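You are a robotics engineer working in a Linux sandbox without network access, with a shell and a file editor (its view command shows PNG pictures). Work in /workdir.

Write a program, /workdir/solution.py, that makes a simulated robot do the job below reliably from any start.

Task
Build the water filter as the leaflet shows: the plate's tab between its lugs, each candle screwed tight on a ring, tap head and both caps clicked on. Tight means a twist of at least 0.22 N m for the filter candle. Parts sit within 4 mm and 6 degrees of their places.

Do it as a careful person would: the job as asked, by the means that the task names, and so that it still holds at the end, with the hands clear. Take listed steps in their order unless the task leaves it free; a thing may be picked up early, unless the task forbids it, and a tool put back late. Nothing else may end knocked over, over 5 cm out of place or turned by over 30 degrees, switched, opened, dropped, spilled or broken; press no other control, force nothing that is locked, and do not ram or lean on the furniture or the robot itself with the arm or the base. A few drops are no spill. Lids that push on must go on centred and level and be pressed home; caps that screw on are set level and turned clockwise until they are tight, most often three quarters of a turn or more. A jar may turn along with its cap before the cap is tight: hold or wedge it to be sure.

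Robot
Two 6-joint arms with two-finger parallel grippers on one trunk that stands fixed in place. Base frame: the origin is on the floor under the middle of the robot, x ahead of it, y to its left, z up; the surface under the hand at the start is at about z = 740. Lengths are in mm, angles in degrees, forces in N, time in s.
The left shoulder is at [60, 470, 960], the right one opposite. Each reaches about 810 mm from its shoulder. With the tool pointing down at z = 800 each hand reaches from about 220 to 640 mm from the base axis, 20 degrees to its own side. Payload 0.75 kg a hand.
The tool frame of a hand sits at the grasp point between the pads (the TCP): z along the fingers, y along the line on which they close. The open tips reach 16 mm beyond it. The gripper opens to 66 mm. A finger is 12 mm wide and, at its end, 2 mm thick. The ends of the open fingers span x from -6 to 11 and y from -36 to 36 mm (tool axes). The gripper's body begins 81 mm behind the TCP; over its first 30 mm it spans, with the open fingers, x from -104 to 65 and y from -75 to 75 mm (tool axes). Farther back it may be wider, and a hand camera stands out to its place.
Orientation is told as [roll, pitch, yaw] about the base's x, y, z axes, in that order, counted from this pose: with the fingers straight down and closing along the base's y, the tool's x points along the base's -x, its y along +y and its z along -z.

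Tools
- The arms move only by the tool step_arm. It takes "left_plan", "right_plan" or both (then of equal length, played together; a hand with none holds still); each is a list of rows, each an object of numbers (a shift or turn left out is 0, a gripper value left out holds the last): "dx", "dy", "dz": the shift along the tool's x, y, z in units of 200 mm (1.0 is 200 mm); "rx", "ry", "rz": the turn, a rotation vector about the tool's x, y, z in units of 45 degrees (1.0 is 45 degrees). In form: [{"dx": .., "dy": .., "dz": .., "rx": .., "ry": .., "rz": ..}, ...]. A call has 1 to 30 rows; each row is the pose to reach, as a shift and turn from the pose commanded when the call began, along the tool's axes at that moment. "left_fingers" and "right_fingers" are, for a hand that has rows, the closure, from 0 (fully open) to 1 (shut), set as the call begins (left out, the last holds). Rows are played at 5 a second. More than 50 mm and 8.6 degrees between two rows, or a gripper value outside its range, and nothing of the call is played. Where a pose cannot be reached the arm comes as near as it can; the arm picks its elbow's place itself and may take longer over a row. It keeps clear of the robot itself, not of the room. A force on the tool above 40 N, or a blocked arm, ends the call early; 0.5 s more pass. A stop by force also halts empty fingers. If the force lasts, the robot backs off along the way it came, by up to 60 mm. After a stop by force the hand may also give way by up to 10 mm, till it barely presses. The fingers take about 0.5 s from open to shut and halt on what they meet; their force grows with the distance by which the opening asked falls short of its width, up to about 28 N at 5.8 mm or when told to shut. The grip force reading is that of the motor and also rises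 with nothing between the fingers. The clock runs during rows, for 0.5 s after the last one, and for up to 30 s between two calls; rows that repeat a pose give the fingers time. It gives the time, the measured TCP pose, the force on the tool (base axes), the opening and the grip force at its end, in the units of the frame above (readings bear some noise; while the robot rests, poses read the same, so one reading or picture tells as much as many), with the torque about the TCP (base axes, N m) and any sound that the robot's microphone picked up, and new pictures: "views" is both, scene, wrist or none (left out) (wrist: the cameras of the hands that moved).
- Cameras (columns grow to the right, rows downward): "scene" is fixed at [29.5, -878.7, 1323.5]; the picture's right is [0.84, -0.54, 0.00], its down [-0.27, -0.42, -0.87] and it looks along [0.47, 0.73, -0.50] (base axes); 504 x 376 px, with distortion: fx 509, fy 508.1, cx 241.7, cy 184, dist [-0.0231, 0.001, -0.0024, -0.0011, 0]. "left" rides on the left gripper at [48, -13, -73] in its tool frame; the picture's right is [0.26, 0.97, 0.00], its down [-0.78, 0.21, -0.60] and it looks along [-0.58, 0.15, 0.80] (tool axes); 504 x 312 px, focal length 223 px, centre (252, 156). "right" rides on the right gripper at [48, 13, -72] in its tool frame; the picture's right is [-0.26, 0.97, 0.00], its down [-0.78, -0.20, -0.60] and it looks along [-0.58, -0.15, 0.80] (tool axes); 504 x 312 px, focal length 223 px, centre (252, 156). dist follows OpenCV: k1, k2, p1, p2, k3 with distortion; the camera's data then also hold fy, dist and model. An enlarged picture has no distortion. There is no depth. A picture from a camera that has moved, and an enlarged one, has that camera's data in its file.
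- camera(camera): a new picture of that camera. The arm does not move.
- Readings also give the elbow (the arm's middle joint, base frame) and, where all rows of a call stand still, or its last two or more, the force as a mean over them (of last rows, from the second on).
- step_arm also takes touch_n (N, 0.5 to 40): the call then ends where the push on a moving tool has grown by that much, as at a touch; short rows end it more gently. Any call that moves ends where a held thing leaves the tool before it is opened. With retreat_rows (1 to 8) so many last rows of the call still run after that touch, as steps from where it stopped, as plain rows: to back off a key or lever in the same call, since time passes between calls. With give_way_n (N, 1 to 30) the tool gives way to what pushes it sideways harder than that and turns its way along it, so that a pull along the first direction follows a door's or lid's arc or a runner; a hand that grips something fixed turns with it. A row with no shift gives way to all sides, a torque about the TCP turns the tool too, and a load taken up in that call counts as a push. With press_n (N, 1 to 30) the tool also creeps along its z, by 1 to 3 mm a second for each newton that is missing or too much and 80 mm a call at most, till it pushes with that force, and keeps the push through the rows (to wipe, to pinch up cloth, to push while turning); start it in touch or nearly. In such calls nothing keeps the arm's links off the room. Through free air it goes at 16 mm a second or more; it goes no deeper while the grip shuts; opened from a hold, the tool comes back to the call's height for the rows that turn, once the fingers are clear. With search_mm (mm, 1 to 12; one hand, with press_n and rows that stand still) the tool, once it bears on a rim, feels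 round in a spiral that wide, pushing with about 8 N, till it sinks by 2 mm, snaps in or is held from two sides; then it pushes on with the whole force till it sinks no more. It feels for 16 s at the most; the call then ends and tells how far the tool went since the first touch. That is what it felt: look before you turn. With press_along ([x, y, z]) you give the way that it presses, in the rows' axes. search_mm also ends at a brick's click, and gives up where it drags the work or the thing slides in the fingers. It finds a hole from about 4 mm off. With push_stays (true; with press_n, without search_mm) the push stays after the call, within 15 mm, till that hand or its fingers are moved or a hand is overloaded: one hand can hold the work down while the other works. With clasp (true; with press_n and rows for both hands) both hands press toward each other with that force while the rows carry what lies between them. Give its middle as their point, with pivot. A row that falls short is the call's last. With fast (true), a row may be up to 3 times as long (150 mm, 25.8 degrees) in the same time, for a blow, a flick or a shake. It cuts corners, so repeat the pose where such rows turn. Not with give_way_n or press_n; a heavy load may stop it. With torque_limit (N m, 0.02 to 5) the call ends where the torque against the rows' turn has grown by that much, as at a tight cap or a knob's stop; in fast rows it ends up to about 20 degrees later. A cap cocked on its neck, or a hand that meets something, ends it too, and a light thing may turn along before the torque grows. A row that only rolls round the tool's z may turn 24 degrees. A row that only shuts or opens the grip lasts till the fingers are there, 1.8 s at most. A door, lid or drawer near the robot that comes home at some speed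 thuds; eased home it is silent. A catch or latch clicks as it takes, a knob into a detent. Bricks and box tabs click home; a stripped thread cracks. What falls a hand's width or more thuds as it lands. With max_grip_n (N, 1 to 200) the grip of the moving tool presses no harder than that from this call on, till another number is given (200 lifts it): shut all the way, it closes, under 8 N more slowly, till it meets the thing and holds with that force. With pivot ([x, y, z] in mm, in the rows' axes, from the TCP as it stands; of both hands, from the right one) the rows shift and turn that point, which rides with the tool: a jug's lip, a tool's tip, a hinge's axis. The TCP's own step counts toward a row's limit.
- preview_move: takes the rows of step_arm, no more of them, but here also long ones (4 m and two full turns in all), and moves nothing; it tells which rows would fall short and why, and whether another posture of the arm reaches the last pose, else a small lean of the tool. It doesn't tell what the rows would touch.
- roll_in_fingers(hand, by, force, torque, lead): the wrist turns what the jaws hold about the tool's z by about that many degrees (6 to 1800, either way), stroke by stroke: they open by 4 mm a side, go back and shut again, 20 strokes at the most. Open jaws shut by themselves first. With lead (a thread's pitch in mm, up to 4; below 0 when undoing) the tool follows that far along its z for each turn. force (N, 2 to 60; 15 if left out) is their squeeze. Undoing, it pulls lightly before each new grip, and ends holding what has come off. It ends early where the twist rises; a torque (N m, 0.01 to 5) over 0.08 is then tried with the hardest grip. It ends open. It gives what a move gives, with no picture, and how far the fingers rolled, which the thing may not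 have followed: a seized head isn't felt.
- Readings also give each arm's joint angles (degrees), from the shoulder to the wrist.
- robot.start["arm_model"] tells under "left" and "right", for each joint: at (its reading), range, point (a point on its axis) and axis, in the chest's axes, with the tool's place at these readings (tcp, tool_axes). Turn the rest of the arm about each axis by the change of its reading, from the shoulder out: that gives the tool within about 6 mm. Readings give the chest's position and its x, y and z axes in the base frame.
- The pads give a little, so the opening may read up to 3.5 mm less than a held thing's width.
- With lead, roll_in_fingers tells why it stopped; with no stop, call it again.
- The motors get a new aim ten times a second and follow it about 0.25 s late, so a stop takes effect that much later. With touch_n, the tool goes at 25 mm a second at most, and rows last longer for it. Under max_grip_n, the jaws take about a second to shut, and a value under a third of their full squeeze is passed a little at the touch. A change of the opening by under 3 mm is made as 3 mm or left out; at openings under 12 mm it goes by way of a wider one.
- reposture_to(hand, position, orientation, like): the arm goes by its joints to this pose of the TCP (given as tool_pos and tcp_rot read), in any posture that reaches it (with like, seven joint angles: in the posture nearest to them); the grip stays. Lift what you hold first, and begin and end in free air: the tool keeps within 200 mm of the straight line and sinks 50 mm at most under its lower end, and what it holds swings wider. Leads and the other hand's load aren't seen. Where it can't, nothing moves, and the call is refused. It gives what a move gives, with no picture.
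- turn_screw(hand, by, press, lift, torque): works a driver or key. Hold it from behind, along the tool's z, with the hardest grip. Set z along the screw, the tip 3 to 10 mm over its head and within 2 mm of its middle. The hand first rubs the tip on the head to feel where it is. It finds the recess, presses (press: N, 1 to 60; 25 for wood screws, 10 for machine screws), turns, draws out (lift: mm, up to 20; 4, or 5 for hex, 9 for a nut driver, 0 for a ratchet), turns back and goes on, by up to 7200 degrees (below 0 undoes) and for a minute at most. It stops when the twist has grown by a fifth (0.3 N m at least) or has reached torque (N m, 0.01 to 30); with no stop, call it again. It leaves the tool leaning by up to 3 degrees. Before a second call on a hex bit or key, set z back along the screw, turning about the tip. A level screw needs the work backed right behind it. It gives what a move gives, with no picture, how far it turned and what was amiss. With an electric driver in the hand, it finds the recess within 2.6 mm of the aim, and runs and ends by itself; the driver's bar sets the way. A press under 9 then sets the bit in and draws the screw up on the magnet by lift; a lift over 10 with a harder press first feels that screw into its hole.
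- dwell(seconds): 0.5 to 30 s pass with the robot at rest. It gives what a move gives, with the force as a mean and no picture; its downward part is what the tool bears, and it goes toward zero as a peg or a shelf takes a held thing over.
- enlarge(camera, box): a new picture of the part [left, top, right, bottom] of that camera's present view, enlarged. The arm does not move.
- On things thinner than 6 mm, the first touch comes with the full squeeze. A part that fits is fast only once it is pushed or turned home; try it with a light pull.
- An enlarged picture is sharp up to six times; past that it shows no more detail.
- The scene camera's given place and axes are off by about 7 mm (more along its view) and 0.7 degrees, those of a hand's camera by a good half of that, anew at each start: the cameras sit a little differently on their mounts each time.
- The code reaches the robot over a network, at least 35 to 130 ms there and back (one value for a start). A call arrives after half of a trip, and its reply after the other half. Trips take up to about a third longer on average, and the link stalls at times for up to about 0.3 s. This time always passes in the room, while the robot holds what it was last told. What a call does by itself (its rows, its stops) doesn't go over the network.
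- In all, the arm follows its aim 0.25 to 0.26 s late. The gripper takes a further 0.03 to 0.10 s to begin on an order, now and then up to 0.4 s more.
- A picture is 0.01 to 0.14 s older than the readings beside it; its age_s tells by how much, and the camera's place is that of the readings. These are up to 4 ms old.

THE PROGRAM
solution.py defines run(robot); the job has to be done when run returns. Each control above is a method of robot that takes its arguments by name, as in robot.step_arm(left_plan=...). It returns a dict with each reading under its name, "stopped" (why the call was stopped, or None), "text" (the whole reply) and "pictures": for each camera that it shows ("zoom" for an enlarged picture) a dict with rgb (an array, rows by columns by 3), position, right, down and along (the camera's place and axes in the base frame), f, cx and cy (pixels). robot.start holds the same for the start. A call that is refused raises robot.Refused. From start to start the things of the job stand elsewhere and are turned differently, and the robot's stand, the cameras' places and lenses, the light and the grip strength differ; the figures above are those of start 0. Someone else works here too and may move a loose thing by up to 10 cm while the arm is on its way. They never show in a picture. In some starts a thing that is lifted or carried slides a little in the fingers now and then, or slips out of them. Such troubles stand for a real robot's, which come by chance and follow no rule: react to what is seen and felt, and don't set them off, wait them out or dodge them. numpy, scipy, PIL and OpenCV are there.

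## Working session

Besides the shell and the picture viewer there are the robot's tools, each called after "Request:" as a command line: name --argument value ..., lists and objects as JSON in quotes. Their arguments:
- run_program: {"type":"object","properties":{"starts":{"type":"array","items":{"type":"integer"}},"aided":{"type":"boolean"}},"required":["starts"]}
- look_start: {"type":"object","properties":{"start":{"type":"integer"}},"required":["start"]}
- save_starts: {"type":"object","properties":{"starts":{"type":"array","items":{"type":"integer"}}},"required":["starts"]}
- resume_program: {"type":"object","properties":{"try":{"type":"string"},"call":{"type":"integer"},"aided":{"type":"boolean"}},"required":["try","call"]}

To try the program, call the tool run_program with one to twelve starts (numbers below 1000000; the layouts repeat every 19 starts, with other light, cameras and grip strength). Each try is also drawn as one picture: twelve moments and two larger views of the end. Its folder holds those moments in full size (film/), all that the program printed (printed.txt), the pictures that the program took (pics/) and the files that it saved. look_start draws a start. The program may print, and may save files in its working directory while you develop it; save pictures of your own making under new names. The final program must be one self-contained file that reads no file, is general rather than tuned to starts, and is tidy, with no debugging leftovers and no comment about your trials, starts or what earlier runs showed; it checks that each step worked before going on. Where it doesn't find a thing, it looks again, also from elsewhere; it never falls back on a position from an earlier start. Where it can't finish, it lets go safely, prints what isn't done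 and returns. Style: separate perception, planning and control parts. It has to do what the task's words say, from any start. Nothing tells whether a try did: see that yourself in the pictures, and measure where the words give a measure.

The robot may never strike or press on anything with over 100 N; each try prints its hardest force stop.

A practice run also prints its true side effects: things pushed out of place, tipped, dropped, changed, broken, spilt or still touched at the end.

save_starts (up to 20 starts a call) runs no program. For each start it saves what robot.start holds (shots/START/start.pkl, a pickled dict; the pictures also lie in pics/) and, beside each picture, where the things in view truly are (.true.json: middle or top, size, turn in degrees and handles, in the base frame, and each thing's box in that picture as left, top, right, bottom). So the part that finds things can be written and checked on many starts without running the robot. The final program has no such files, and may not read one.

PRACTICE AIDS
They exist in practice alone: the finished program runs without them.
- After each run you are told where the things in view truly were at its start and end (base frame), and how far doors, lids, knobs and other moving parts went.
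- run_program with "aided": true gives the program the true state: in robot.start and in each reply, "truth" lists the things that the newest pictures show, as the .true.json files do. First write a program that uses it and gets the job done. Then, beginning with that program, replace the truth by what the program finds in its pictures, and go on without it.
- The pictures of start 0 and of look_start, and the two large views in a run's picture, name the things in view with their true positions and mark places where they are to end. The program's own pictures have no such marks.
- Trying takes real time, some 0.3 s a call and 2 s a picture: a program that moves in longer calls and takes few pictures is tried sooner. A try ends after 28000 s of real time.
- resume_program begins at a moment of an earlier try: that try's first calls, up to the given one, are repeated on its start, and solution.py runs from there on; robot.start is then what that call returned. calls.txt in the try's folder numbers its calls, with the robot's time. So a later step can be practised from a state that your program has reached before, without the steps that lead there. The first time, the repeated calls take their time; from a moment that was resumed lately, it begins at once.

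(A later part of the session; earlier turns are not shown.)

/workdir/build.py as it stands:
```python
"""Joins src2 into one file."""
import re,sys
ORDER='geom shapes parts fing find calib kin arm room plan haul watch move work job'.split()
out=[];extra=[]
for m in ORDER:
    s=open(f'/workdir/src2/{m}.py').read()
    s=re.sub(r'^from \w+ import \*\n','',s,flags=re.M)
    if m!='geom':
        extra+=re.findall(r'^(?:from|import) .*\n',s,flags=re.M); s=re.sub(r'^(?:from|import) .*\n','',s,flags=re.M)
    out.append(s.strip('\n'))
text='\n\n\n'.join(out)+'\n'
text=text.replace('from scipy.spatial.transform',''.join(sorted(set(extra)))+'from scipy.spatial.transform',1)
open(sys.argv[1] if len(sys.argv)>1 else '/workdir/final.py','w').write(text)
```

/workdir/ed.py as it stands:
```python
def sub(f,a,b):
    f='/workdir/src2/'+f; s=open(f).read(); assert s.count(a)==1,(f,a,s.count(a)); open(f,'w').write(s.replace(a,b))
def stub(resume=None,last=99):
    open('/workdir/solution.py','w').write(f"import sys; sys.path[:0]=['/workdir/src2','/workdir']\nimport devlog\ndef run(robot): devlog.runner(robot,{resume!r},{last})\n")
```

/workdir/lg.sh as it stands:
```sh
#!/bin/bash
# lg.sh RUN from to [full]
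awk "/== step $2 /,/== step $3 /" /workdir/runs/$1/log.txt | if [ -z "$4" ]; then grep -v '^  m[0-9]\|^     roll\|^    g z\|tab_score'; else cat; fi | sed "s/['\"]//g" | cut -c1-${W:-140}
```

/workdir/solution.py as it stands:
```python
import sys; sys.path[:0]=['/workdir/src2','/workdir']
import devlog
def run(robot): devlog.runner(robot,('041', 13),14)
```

Request:
resume_program --try "041_start29" --call 1022 --aided true

```text
start 29: the program ran to its end; ended at 1833 s after 37 calls; force stops 0; side effects: none; picture: runs/044_start29/film.png
truly, at the start (base frame, mm): filter tank middle [594.0, 90.0, 848.0], turned -90.0 degrees; candle plate middle [633.0, 295.0, 780.0], turned -90.0 degrees; sealing ring middle [508.0, -25.0, 762.0], turned -90.0 degrees; sealing ring middle [508.0, -95.0, 762.0], turned -90.0 degrees; sealing ring middle [509.0, -165.0, 762.0], turned -90.0 degrees; filter barrel middle [656.0, -135.0, 819.0], turned 158.0 degrees; filter lid middle [465.0, 507.0, 766.0], turned 163.0 degrees; strainer cup middle [685.0, 507.0, 773.0], turned 39.0 degrees; filter candle middle [684.0, -280.0, 803.0], turned -90.0 degrees; filter candle middle [596.0, -296.0, 776.0], turned 76.0 degrees; filter candle middle [494.0, -280.0, 803.0], turned -90.0 degrees; dust cap middle [447.0, 274.0, 760.0], turned -90.0 degrees; tap head middle [452.0, 184.0, 766.0], turned -90.0 degrees; vent cap middle [438.0, -61.0, 761.0], turned -90.0 degrees; black work board middle [563.0, 90.0, 754.0], turned -90.0 degrees
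truly, at the end (base frame, mm): filter tank middle [465.0, -486.0, 837.0], turned 154.0 degrees; candle plate middle [452.0, -513.0, 944.0], turned 153.0 degrees; filter barrel middle [448.0, -521.0, 1000.0], turned 55.0 degrees; filter lid middle [465.0, 507.0, 766.0], turned 163.0 degrees; strainer cup middle [685.0, 507.0, 773.0], turned 39.0 degrees; filter candle middle [427.0, -562.0, 989.0], turned 115.0 degrees; filter candle middle [423.0, -482.0, 989.0], turned 40.0 degrees; filter candle middle [494.0, -518.0, 989.0], turned -139.0 degrees; dust cap middle [447.0, 274.0, 760.0], turned -90.0 degrees; tap head middle [505.0, -406.0, 868.0], turned 116.0 degrees; vent cap middle [448.0, -521.0, 971.0], turned -145.0 degrees
```

```bash
cd /workdir; for r in $(ls runs | tail -1); do ./lg.sh $r 13 14 1 | grep -v "tab_sc" | tail -n +8 | head -50; done
```

```text
  m4 barrel 0.68/0.39 d [ 0.2 -0.5 -0.5 -0.1 -0.1  0.4] 0.1s
 < take_hold (open, 1.8) 1s
  m5 hand barrel 0.53/0.18 d [-4.7  7.1  0.6  0.4  0.6  5. ] 0.4s
  m6 hand barrel 0.67/0.17 d [-6.5 -3.8  0.4 -0.3  0.1  4.8] 0.5s
    hook before true near -0.7 side 0.1 z 19.0 tilt 0 believed 0.1 -0.2 20.5 [14.8 -4.9  3.5]
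    hook after true near -0.9 side 0.5 z 1.0 tilt 0 believed -0.8 -0.4 2.8 [13.7 -2.3  3.2]
    g z 1057.5 miss [ 0.2 -0.1  3.6 -0.1 -0.4  0. ] F [ 1.2 -1.8 14.7] 
 < lower 1.6 0s
  m7 barrel 0.74/0.30 d [-0.3  0.1  1.4  0.1  0.4  0.1] 0.1s
  m8 barrel 0.75/0.31 d [-0.1 -0.8 -0.5 -0.2 -0.   0.5] 0.1s
 < sits_well (SEATED, barrel, True, False, [-0.2 -0.8 1.0 lean 0.2 yaw -163.9]) 0s
== step 14 fitting the lid call 1059 t 6.0
```

```bash
cd /workdir; python3 build.py solution.py && python3 -c "import solution" && wc -l solution.py
```

```text
2653 solution.py
```

Request:
run_program --starts '[38]'

```text
start 38: the program ran to its end; ended at 1203 s after 594 calls; force stops 0; side effects: none; picture: runs/045_start38/film.png
truly, at the start (base frame, mm): filter tank middle [483.0, -94.0, 848.0], turned -88.0 degrees; candle plate middle [514.0, 113.0, 780.0], turned -88.0 degrees; sealing ring middle [401.0, -212.0, 762.0], turned -88.0 degrees; sealing ring middle [404.0, -282.0, 762.0], turned -88.0 degrees; sealing ring middle [406.0, -352.0, 762.0], turned -88.0 degrees; filter barrel middle [571.0, -298.0, 819.0], turned -92.0 degrees; filter lid middle [359.0, 232.0, 766.0], turned -88.0 degrees; strainer cup middle [580.0, 346.0, 768.0], turned 53.0 degrees; filter candle middle [589.0, -438.0, 776.0], turned 11.0 degrees; filter candle middle [505.0, -441.0, 776.0], turned -34.0 degrees; filter candle middle [400.0, -433.0, 776.0], turned 108.0 degrees; dust cap middle [320.0, 97.0, 760.0], turned -13.0 degrees; tap head middle [338.0, -4.0, 766.0], turned -88.0 degrees; vent cap middle [351.0, -246.0, 761.0], turned -16.0 degrees; black work board middle [451.0, -95.0, 754.0], turned -88.0 degrees
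truly, at the end (base frame, mm): filter tank middle [372.0, -650.0, 837.0], turned -66.0 degrees; candle plate middle [514.0, 113.0, 780.0], turned -88.0 degrees; sealing ring middle [401.0, -212.0, 762.0], turned -88.0 degrees; sealing ring middle [404.0, -282.0, 762.0], turned -88.0 degrees; sealing ring middle [406.0, -352.0, 762.0], turned -88.0 degrees; filter barrel middle [438.0, -835.0, 807.0], turned -163.0 degrees; filter lid middle [359.0, 232.0, 766.0], turned -88.0 degrees; strainer cup middle [580.0, 347.0, 768.0], turned 54.0 degrees; filter candle middle [227.0, -783.0, 791.0], turned -90.0 degrees; filter candle middle [338.0, -356.0, 803.0], turned 59.0 degrees; filter candle middle [321.0, -847.0, 791.0], turned -3.0 degrees; dust cap middle [320.0, 97.0, 760.0], turned -13.0 degrees; tap head middle [290.0, -686.0, 868.0], turned -124.0 degrees; vent cap middle [351.0, -246.0, 761.0], turned -16.0 degrees
While placing the tank: a pose is beyond the right arm's reach.
While fitting the plate: the plate is not where it was.
While fitting the plate: the plate is not where it was.
While fitting the plate: the plate is not where it was.
While fitting the plate: the plate is not where it was.
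While fitting the plate: the plate is not where it was.
While fitting the plate: the plate is not where it was.
While fitting the plate: the plate is not where it was.
While fitting the plate: the plate is not where it was.
Not done: fitting the plate, fitting the vent cap, fitting the ring, fitting the ring, fitting the ring, fitting the candle, fitting the candle, fitting the candle, fitting the barrel, fitting the lid, fitting the strainer, fitting the dust cap.
```

```bash
cd /workdir; python3 -c "
from ed import *; stub(None,99)"
```

```text
(no output)
```

Request:
run_program --starts '[38,20,22,23,24,25]' --aided true

```text
start 38: the program ran to its end; ended at 1206 s after 592 calls; force stops 0; side effects: none; picture: runs/046_start38/film.png
truly, at the start (base frame, mm): filter tank middle [483.0, -94.0, 848.0], turned -88.0 degrees; candle plate middle [514.0, 113.0, 780.0], turned -88.0 degrees; sealing ring middle [401.0, -212.0, 762.0], turned -88.0 degrees; sealing ring middle [404.0, -282.0, 762.0], turned -88.0 degrees; sealing ring middle [406.0, -352.0, 762.0], turned -88.0 degrees; filter barrel middle [571.0, -298.0, 819.0], turned -92.0 degrees; filter lid middle [359.0, 232.0, 766.0], turned -88.0 degrees; strainer cup middle [580.0, 346.0, 768.0], turned 53.0 degrees; filter candle middle [589.0, -438.0, 776.0], turned 11.0 degrees; filter candle middle [505.0, -441.0, 776.0], turned -34.0 degrees; filter candle middle [400.0, -433.0, 776.0], turned 108.0 degrees; dust cap middle [320.0, 97.0, 760.0], turned -13.0 degrees; tap head middle [338.0, -4.0, 766.0], turned -88.0 degrees; vent cap middle [351.0, -246.0, 761.0], turned -16.0 degrees; black work board middle [451.0, -95.0, 754.0], turned -88.0 degrees
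truly, at the end (base frame, mm): filter tank middle [385.0, -649.0, 837.0], turned -58.0 degrees; candle plate middle [514.0, 113.0, 780.0], turned -88.0 degrees; sealing ring middle [401.0, -213.0, 762.0], turned -110.0 degrees; sealing ring middle [404.0, -282.0, 762.0], turned -88.0 degrees; sealing ring middle [406.0, -352.0, 762.0], turned -88.0 degrees; filter barrel middle [441.0, -836.0, 807.0], turned -166.0 degrees; filter lid middle [359.0, 232.0, 766.0], turned -88.0 degrees; strainer cup middle [580.0, 347.0, 768.0], turned 54.0 degrees; filter candle middle [227.0, -784.0, 791.0], turned -107.0 degrees; filter candle middle [340.0, -356.0, 803.0], turned 60.0 degrees; filter candle middle [324.0, -848.0, 791.0], turned 2.0 degrees; dust cap middle [320.0, 97.0, 760.0], turned -13.0 degrees; tap head middle [310.0, -697.0, 868.0], turned -115.0 degrees; vent cap middle [351.0, -246.0, 761.0], turned -16.0 degrees
While fitting the plate: the plate is not where it was.
While fitting the plate: the plate is not where it was.
While fitting the plate: the plate is not where it was.
While fitting the plate: the plate is not where it was.
While fitting the plate: the plate is not where it was.
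While fitting the plate: the plate is not where it was.
While fitting the plate: the plate is not where it was.
While fitting the plate: the plate is not where it was.
END 5

start 20: the program ran to its end; ended at 2426 s after 1281 calls; force stops 0; side effects: none; picture: runs/046_start20/film.png
truly, at the start (base frame, mm): filter tank middle [515.0, -38.0, 848.0], turned -89.0 degrees; candle plate middle [551.0, 168.0, 780.0], turned -89.0 degrees; sealing ring middle [430.0, -154.0, 762.0], turned -89.0 degrees; sealing ring middle [431.0, -224.0, 762.0], turned -89.0 degrees; sealing ring middle [432.0, -294.0, 762.0], turned -89.0 degrees; filter barrel middle [567.0, -252.0, 819.0], turned -89.0 degrees; filter lid middle [398.0, 290.0, 766.0], turned -89.0 degrees; strainer cup middle [608.0, 327.0, 773.0], turned 147.0 degrees; filter candle middle [609.0, -406.0, 803.0], turned -89.0 degrees; filter candle middle [530.0, -389.0, 776.0], turned 82.0 degrees; filter candle middle [424.0, -402.0, 776.0], turned 118.0 degrees; dust cap middle [361.0, 155.0, 760.0], turned -99.0 degrees; tap head middle [372.0, 55.0, 766.0], turned -89.0 degrees; vent cap middle [361.0, -190.0, 761.0], turned -89.0 degrees; black work board middle [483.0, -38.0, 754.0], turned -89.0 degrees
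truly, at the end (base frame, mm): filter tank middle [378.0, -623.0, 837.0], turned -163.0 degrees; candle plate middle [388.0, -654.0, 944.0], turned -163.0 degrees; sealing ring middle [430.0, -154.0, 762.0], turned -89.0 degrees; sealing ring middle [431.0, -224.0, 762.0], turned -89.0 degrees; sealing ring middle [373.0, -630.0, 935.0], turned -136.0 degrees; filter barrel middle [347.0, -864.0, 807.0], turned 151.0 degrees; filter lid middle [398.0, 290.0, 766.0], turned -89.0 degrees; strainer cup middle [608.0, 327.0, 773.0], turned 147.0 degrees; filter candle middle [283.0, -753.0, 791.0], turned -147.0 degrees; filter candle middle [353.0, -144.0, 803.0], turned 19.0 degrees; filter candle middle [356.0, -332.0, 803.0], turned 63.0 degrees; dust cap middle [361.0, 155.0, 760.0], turned -99.0 degrees; tap head middle [352.0, -538.0, 869.0], turned 155.0 degrees; vent cap middle [391.0, -662.0, 971.0], turned 141.0 degrees
While placing the tank: the right arm stopped: stopped in row 8 (right hand): the held thing left the tool; the commanded pose is now the measured one.
While fitting the plate: the left arm stopped: stopped in row 8 (left hand): the held thing left the tool; the commanded pose is now the measured one.
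While fitting the ring: the right arm stopped: stopped in row 24 (right hand): the held thing left the tool; the commanded pose is now the measured one.
While fitting the ring: the ring is not to be found.
While fitting the ring: the ring is not to be found.
While fitting the ring: the ring is no

start 22: the program ran to its end; ended at 2073 s after 1128 calls; force stops 0; side effects: none; picture: runs/046_start22/film.png
truly, at the start (base frame, mm): filter tank middle [468.0, 66.0, 848.0], turned -92.0 degrees; candle plate middle [514.0, 270.0, 780.0], turned -92.0 degrees; sealing ring middle [378.0, -46.0, 762.0], turned -92.0 degrees; sealing ring middle [376.0, -116.0, 762.0], turned -92.0 degrees; sealing ring middle [374.0, -186.0, 762.0], turned -92.0 degrees; filter barrel middle [571.0, -178.0, 819.0], turned -5.0 degrees; filter lid middle [343.0, 486.0, 765.0], turned 175.0 degrees; strainer cup middle [558.0, 459.0, 773.0], turned 24.0 degrees; filter candle middle [546.0, -306.0, 803.0], turned -92.0 degrees; filter candle middle [451.0, -303.0, 803.0], turned -92.0 degrees; filter candle middle [371.0, -322.0, 776.0], turned -115.0 degrees; dust cap middle [327.0, 255.0, 760.0], turned -92.0 degrees; tap head middle [329.0, 165.0, 766.0], turned -92.0 degrees; vent cap middle [307.0, -79.0, 761.0], turned -92.0 degrees; black work board middle [437.0, 67.0, 754.0], turned -92.0 degrees
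truly, at the end (base frame, mm): filter tank middle [426.0, -506.0, 836.0], turned -167.0 degrees; candle plate middle [433.0, -535.0, 944.0], turned -168.0 degrees; filter barrel middle [435.0, -544.0, 1000.0], turned -5.0 degrees; filter lid middle [435.0, -544.0, 1074.0], turned -66.0 degrees; strainer cup middle [436.0, -544.0, 1082.0], turned -110.0 degrees; filter candle middle [469.0, -513.0, 989.0], turned -87.0 degrees; filter candle middle [445.0, -589.0, 989.0], turned -132.0 degrees; filter candle middle [392.0, -530.0, 989.0], turned -12.0 degrees; dust cap middle [436.0, -544.0, 1101.0], turned 177.0 degrees; tap head middle [407.0, -418.0, 868.0], turned 114.0 degrees
END 17

start 23: the program ran to its end; ended at 1990 s after 1168 calls; force stops 0; side effects: none; picture: runs/046_start23/film.png
truly, at the start (base frame, mm): filter tank middle [568.0, -44.0, 848.0], turned -89.0 degrees; candle plate middle [605.0, 162.0, 780.0], turned -89.0 degrees; sealing ring middle [482.0, -160.0, 762.0], turned -89.0 degrees; sealing ring middle [483.0, -230.0, 762.0], turned -89.0 degrees; sealing ring middle [484.0, -300.0, 762.0], turned -89.0 degrees; filter barrel middle [606.0, -247.0, 819.0], turned 88.0 degrees; filter lid middle [484.0, 357.0, 766.0], turned -91.0 degrees; strainer cup middle [651.0, 355.0, 773.0], turned -50.0 degrees; filter candle middle [660.0, -413.0, 803.0], turned -89.0 degrees; filter candle middle [570.0, -392.0, 776.0], turned -162.0 degrees; filter candle middle [470.0, -415.0, 803.0], turned -89.0 degrees; dust cap middle [438.0, 158.0, 760.0], turned -72.0 degrees; tap head middle [425.0, 50.0, 766.0], turned -89.0 degrees; vent cap middle [413.0, -195.0, 761.0], turned -89.0 degrees; black work board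 middle [536.0, -44.0, 754.0], turned -89.0 degrees
truly, at the end (base frame, mm): filter tank middle [439.0, -618.0, 836.0], turned 112.0 degrees; candle plate middle [410.0, -629.0, 944.0], turned 111.0 degrees; filter barrel middle [401.0, -633.0, 1000.0], turned 140.0 degrees; filter lid middle [402.0, -631.0, 1074.0], turned 53.0 degrees; strainer cup middle [402.0, -632.0, 1082.0], turned 171.0 degrees; filter candle middle [409.0, -586.0, 989.0], turned -77.0 degrees; filter candle middle [437.0, -661.0, 989.0], turned 27.0 degrees; filter candle middle [358.0, -648.0, 989.0], turned -92.0 degrees; dust cap middle [402.0, -632.0, 1101.0], turned -168.0 degrees; tap head middle [521.0, -584.0, 868.0], turned 67.0 degrees
While fitting the lid: the lid does not sit right.
END 17

start 24: the program ran to its end; ended at 1873 s after 1045 calls; force stops 0; side effects: none; picture: runs/046_start24/film.png
truly, at the start (base frame, mm): filter tank middle [521.0, -23.0, 848.0], turned -90.0 degrees; candle plate middle [560.0, 182.0, 780.0], turned -90.0 degrees; sealing ring middle [435.0, -139.0, 762.0], turned -90.0 degrees; sealing ring middle [436.0, -209.0, 762.0], turned -90.0 degrees; sealing ring middle [436.0, -279.0, 762.0], turned -90.0 degrees; filter barrel middle [571.0, -238.0, 819.0], turned -90.0 degrees; filter lid middle [445.0, 384.0, 766.0], turned 12.0 degrees; strainer cup middle [612.0, 336.0, 773.0], turned 158.0 degrees; filter candle middle [611.0, -393.0, 803.0], turned -90.0 degrees; filter candle middle [516.0, -393.0, 803.0], turned -90.0 degrees; filter candle middle [421.0, -394.0, 803.0], turned -90.0 degrees; dust cap middle [374.0, 161.0, 760.0], turned -90.0 degrees; tap head middle [379.0, 71.0, 766.0],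 turned -90.0 degrees; vent cap middle [365.0, -174.0, 761.0], turned -90.0 degrees; black work board middle [490.0, -24.0, 754.0], turned -90.0 degrees
truly, at the end (base frame, mm): filter tank middle [419.0, -594.0, 836.0], turned 152.0 degrees; candle plate middle [404.0, -620.0, 944.0], turned 150.0 degrees; filter barrel middle [400.0, -629.0, 1000.0], turned 120.0 degrees; filter lid middle [399.0, -629.0, 1074.0], turned -132.0 degrees; strainer cup middle [399.0, -630.0, 1082.0], turned 38.0 degrees; filter candle middle [377.0, -588.0, 989.0], turned -68.0 degrees; filter candle middle [446.0, -628.0, 989.0], turned -128.0 degrees; filter candle middle [377.0, -668.0, 989.0], turned -158.0 degrees; dust cap middle [399.0, -630.0, 1101.0], turned 169.0 degrees; tap head middle [461.0, -515.0, 868.0], turned 95.0 degrees
END 17

start 25: the program ran to its end; ended at 2496 s after 1446 calls; force stops 0; side effects: none; picture: runs/046_start25/film.png
truly, at the start (base frame, mm): filter tank middle [511.0, 59.0, 848.0], turned 87.0 degrees; candle plate middle [531.0, 260.0, 780.0], turned -93.0 degrees; sealing ring middle [390.0, -54.0, 762.0], turned -93.0 degrees; sealing ring middle [387.0, -124.0, 762.0], turned -93.0 degrees; sealing ring middle [384.0, -194.0, 762.0], turned -93.0 degrees; filter barrel middle [520.0, -160.0, 819.0], turned -93.0 degrees; filter lid middle [386.0, 392.0, 766.0], turned -93.0 degrees; strainer cup middle [528.0, 423.0, 773.0], turned -175.0 degrees; filter candle middle [553.0, -317.0, 803.0], turned -93.0 degrees; filter candle middle [465.0, -303.0, 776.0], turned -45.0 degrees; filter candle middle [363.0, -308.0, 803.0], turned -93.0 degrees; dust cap middle [344.0, 249.0, 760.0], turned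 -93.0 degrees; tap head middle [345.0, 158.0, 766.0], turned -93.0 degrees; vent cap middle [348.0, -73.0, 761.0], turned -92.0 degrees; black work board middle [450.0, 58.0, 754.0], turned -93.0 degrees
truly, at the end (base frame, mm): filter tank middle [441.0, -501.0, 836.0], turned 34.0 degrees; candle plate middle [422.0, -476.0, 944.0], turned 35.0 degrees; sealing ring middle [390.0, -54.0, 762.0], turned -93.0 degrees; sealing ring middle [387.0, -124.0, 762.0], turned -93.0 degrees; sealing ring middle [486.0, -443.0, 941.0], turned 65.0 degrees; filter barrel middle [221.0, -834.0, 807.0], turned -148.0 degrees; filter lid middle [386.0, 392.0, 766.0], turned -93.0 degrees; strainer cup middle [528.0, 423.0, 773.0], turned -175.0 degrees; filter candle middle [309.0, -196.0, 803.0], turned -62.0 degrees; filter candle middle [369.0, -689.0, 791.0], turned 23.0 degrees; filter candle middle [363.0, -308.0, 803.0], turned -93.0 degrees; dust cap middle [344.0, 248.0, 760.0], turned -93.0 degrees; vent cap middle [417.0, -468.0, 971.0], turned -133.0 degrees
While fitting the ring: the ring does not go into its place.
While fitting the ring: the ring is not to be found.
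While fitting the ring: the ring is not to be found.
While fitting the ring: the ring is not to be found.
While fitting the ring: the ring is not to be found.
While fitting the ring: the ring is not to be found.
While fitting the ring: the ring is not to be found.
While fitting the ring: the ring is not to be found.
END 7
```

```bash
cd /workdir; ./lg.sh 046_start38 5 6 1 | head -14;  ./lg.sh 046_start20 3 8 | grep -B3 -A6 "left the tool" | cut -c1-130
```

```text
== step 5 fitting the plate call 436 t 132.0
 > review (plate, [522.8 109.9 751.8 lean 0.1 yaw -178.3])
  m147 plate 0.69/0.90 d [ 0.2 -0.3 -0.2 -0.   0.1 -0. ] 0.5s
 < tab_score 0.16 0s
 < tab_score 0.17 0s
 < tab_score 0.08 0s
  m148 plate 0.63/0.89 d [-0.3  0.1 -0.1  0.   0.   0. ] 0.2s
 < next_transfer (left, 11.2, (top, 27.0, 30), False) 16s
 > take_hold (left, plate, (top, 27.0, 30), [523.0 109.7 751.8 lean 0.0 yaw -178.3], call, 440)
  m149 plate 0.66/0.69 d [ 0.5  0.  -0.2  0.1 -0.2 -0.1] 0.4s
 < tab_score 0.00 0s
 < tab_score 0.21 0s
 < tab_score 0.03 0s
  m150 plate 0.65/0.67 d [ 0.4 -0.   0.2 -0.  -0.1 -0. ] 0.1s
 < next_transfer (right, 15.9, (body, -55), False) 2s
 > take_hold (right, candle, (body, -55), [455.6 -444.2 778.1 lean 90.4 yaw -62.9], call, 140)
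 < take_hold (open, 46.3) 1s
While placing the tank: the right arm stopped: stopped in row 8 (right hand): the held thing left the tool; the commanded pose is 
 < identify (candle, True, 1, [402.8 -347.1 776.7 lean 90.5 yaw 114.6], [442.9 -436.0 777.2 lean 90.0 yaw 161.7]) 1s
 > review (candle, [442.9 -436.0 777.2 lean 90.0 yaw 161.7])
 < next_transfer (right, 15.9, (body, -55), False) 2s
 > take_hold (right, candle, (body, -55), [442.8 -435.5 777.0 lean 89.8 yaw 119.1], call, 168)
 < take_hold (open, 46.3) 0s
 > set_down (right, [362.9 -330.3 752.0 lean 0.0 yaw 0.0])
--
 < next_transfer (left, 9.6, (top, 27.0, 20), False) 15s
 > take_hold (left, plate, (top, 27.0, 20), [563.7 170.6 752.1 lean 0.1 yaw -178.9], call, 416)
 < take_hold (open, 13.1) 1s
While fitting the plate: the left arm stopped: stopped in row 8 (left hand): the held thing left the tool; the commanded pose is n
 < identify (plate, True, 1, [559.9 174.6 752.0 lean 0.0 yaw -176.0], [563.0 170.7 752.2 lean 0.1 yaw -179.3]) 1s
 > review (plate, [563.0 170.7 752.2 lean 0.1 yaw -179.3])
 < next_transfer (left, 9.7, (top, 27.0, 20), False) 13s
 > take_hold (left, plate, (top, 27.0, 20), [562.9 170.9 752.0 lean 0.1 yaw -179.3], call, 445)
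 < take_hold (open, 13.1) 1s
 > set_down (left, [426.6 -38.9 752.0 lean 0.0 yaw 180.0])
--
 < next_transfer (right, 14.1, (top, 0.3, -10), True) 2s
 > take_hold (right, ring, (top, 0.3, -10), [439.5 -291.9 759.1 lean 0.0 yaw -0.4], call, 558)
 < take_hold (open, 32.0) 0s
While fitting the ring: the right arm stopped: stopped in row 24 (right hand): the held thing left the tool; the commanded pose is
 < identify (ring, False, 1, [436.0 -225.1 752.0 lean 0.0 yaw 0.0], [439.2 -291.9 758.9 lean 0.0 yaw -0.4]) 1s
 < identify (ring, False, 1, [433.5 -155.1 752.0 lean 0.0 yaw 0.0], [439.2 -291.9 758.9 lean 0.0 yaw -0.4]) 1s
 < identify (ring, False, 1, [443.5 -295.1 752.0 lean 0.0 yaw 0.0], [439.2 -291.9 758.9 lean 0.0 yaw -0.4]) 1s
 < identify (ring, False, 1, [434.4 -225.6 752.0 lean 0.0 yaw 0.0], [439.2 -291.9 758.9 lean 0.0 yaw -0.4]) 1s
 < identify (ring, False, 1, [434.4 -155.6 752.0 lean 0.0 yaw 0.0], [439.2 -291.9 758.9 lean 0.0 yaw -0.4]) 1s
 < identify (ring, False, 1, [676.9 41.9 740.0 lean 0.0 yaw 0.0], [439.2 -291.9 758.9 lean 0.0 yaw -0.4]) 1s
```

```bash
cd /workdir; ./lg.sh 046_start25 7 8 1 | grep -v "tab_sc" | head -60
```

```text
== step 7 fitting the ring call 499 t 167.0
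 > review (ring, [381.2 -188.2 759.0 lean 0.0 yaw 0.3])
  m143 ring 0.74/0.91 d [ 0.6  0.1 -1.   0.1 -0.   0. ] 0.2s
 < next_transfer (right, 16.9, (top, 0.3, -20), True) 2s
 > take_hold (right, ring, (top, 0.3, -20), [381.5 -188.3 759.0 lean 0.0 yaw 0.4], call, 502)
  m144 ring 0.80/1.00 d [-0.7 -0.2 -0.2 -0.   0.   0. ] 0.1s
 < take_hold (open, 32.7) 0s
  m145 hand ring 0.68/0.81 d [-0.3  0.1  1.2  0.2  1.3  0.1] 0.1s
  m146 hand ring 0.70/0.81 d [-0.  -0.  -0.1  0.3  0.  -0.1] 0.1s
  m147 plate 0.63/0.39 d [ 0.1  0.1  0.2  0.   0.2 -0.2] 0.1s
  m148 hand ring 0.69/0.81 d [ 0.  -0.   0.   0.1 -0.  -0. ] 0.1s
    g z 959.3 miss [ 0.4 -0.6  3.6  0.  -0.3  0.1] F [ 0.8 -1.6  9.1] 
    g z 957.2 miss [ 0.1 -0.3  4.  -0.  -0.3  0.1] F [ 2.8 -1.4 11. ] 
    g z 955.2 miss [ 0.4 -0.2  4.5 -0.  -0.3  0.2] F [ 2.6  0.2 10.4] 
    g z 952.2 miss [ 0.6 -0.5  4.  -0.  -0.3  0.1] F [ 3.1 -1.6 11.1] 
 < lower 4.7 0s
  m149 hand ring 0.25/0.84 d [-1.5 -0.5 -0.7  0.5  2.5  0.1] 0.1s
  m150 hand ring 0.64/0.78 d [-1.1  1.   9.9 20.  20.  -0.8] 0.6s
    g z 950.6 miss [ 0.   0.1  1.7 -0.1 -0.1  0.2] F [ 4.5 -0.3 13.4] 
    g z 950.5 miss [ 0.2  0.   4.   0.  -0.3  0.2] F [ 4.8  1.4 16.9] 
 < lower 9.7 0s
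  m151 hand ring 0.59/0.73 d [ 0.4  0.   3.1 -4.3 -3.4  0.1] 0.1s
    g z 956.3 miss [ 0.1  0.3  0.2 -0.   0.   0.2] F [ 3.3 -0.2  9.2] 
    g z 954.6 miss [-0.5  0.1  1.   0.  -0.1 -0.1] F [3.8 1.4 9.6] 
    g z 949.8 miss [-0.2 -0.1  1.3 -0.   0.2  0. ] F [ 6.6 -0.6 15.5] 
    g z 949.8 miss [ 0.  -0.1  3.7 -0.1 -0.   0.1] F [ 6.5  0.  17. ] 
 < lower 12.6 0s
  m152 hand ring 0.61/0.71 d [ 0.  -0.   0.7  2.8  3.1 -0.1] 0.1s
    g z 950.6 miss [ 0.7  0.2  1.4  0.1 -0.1  0.1] F [ 1.9  0.9 10. ] 
    g z 950.3 miss [ 1.2  0.4  3.6  0.1 -0.4 -0. ] F [ 4.1 -0.5 14.4] 
 < lower 13.5 0s
  m153 hand ring 0.59/0.71 d [-0.1  0.   0.  -0.1  0.5  0. ] 0.1s
    g z 950.4 miss [ 0.1  0.1  3.1 -0.1 -0.4 -0.2] F [ 3.3  0.3 12.9] 
 < lower 13.5 0s
  m154 hand ring 0.59/0.71 d [-0.  -0.   0.  -0.1  0.   0. ] 0.1s
    g z 952.9 miss [-0.1 -0.3  2.3 -0.  -0.4  0.1] F [3.4 1.3 9.6] 
    g z 950.6 miss [ 0.1  0.2  2.5 -0.  -0.4  0. ] F [ 2.8 -0.5 10.2] 
    g z 950.2 miss [ 0.5  0.2  4.6 -0.1 -0.6  0. ] F [ 2.2  0.  14. ] 
    g z 950.0 miss [ 1.   0.   6.9 -0.  -0.8  0.2] F [ 5.6  1.5 18.8] 
 < lower 13.2 0s
  m155 hand ring 0.11/0.66 d [ 1.  -2.   1.4  3.5  4.1  0.3] 0.1s
  m156 hand ring 0.53/0.60 d [ 0.3 -0.1  4.  17.2 18.4 -0.7] 0.6s
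    g z 964.2 miss [ 1.1 -1.6  1.8 -0.3 -0.2  0.1] F [ 2.2 -1.8 12.2] 
    g z 964.1 miss [ 1.  -1.3  1.7 -0.4 -0.2  0.2] F [ 5.8 -0.3 13.6] 
    g z 963.4 miss [ 1.9 -1.5  5.  -0.7 -0.6  0.5] F [ 4.8 -1.7 16.3] 
    g z 963.0 miss [ 2.2 -1.6  5.6 -0.7 -0.6  0.6] F [ 6.9  1.3 16.2] 
    g z 962.9 miss [ 2.3 -1.6  5.5 -0.7 -0.6  0.7] F [ 9.6 -1.6 18.9] 
    g z 961.7 miss [ 1.6 -1.4  3.9 -0.4 -0.1  0.6] F [ 8.9  0.4 17.7] 
    g z 961.5 miss [ 2.4 -2.2  6.1 -0.7 -0.6  0.6] F [ 5.7 -2.5 20.5] 
 < lower 27.1 0s
  m157 hand ring 0.53/0.60 d [-0.7  0.9  0.5  0.8  0.4 -0.2] 0.1s
    g z 962.7 miss [ 0.2 -1.7  0.8 -0.3  0.   0.5] F [ 3.3 -1.8 14.8] 
    g z 962.5 miss [ 0.2 -1.7  0.6 -0.3  0.1  0.2] F [11.4 -3.5  9.2] 
    g z 962.5 miss [ 0.1 -1.7  0.6 -0.3  0.1  0.2] F [10.5 -2.7 10. ] 
    g z 962.4 miss [ 0.8 -1.8  4.5 -0.4 -0.4  0. ] F [ 6.7 -2.8 17.2] 
    g z 962.2 miss [ 0.9 -1.7  5.3 -0.4 -0.4  0.1] F [ 4.5 -5.  19.2] 
    g z 962.1 miss [ 1.  -1.6  5.2 -0.4 -0.5  0.1] F [ 3.7 -4.1 21.4] 
    g z 961.8 miss [ 0.6 -1.3  2.2 -0.6  0.1  0.9] F [-5.  -7.4 12.3] 
    g z 961.6 miss [ 1.2 -1.2  4.5 -0.5 -0.4  0.8] F [ 5.4 -4.4 22.1] 
    g z 961.4 miss [ 1.6 -0.9  6.8 -0.5 -0.5  0.8] F [ 5.9 -3.8 25.4] 
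```

```bash
cd /workdir; ls; wc -l src2/*.py
```

```text
__pycache__
build.py
dimfit.py
ed.py
em.py
em2.py
em3.py
exp.py
final.py
fr.py
harness_solution.py
jx.py
lagfit.py
lg.sh
lib0.py
mont.py
pics
rect.py
runs
shots
solution.py
src
src2
src2_lift
start0
t1.py
t2.py
t3.py
t_board.py
t_clear.py
t_haul.py
t_lane.py
t_seed.py
   203 src2/arm.py
    78 src2/calib.py
    25 src2/dev.py
   100 src2/devlog.py
    80 src2/exp1.py
    37 src2/exp2.py
    15 src2/exp3.py
   180 src2/find.py
    41 src2/fing.py
   168 src2/geom.py
    32 src2/harness.py
   134 src2/haul.py
   156 src2/job.py
    64 src2/kin.py
   196 src2/move.py
    85 src2/parts.py
   259 src2/plan.py
   273 src2/room.py
   356 src2/shapes.py
   122 src2/watch.py
   342 src2/work.py
  2946 total
```

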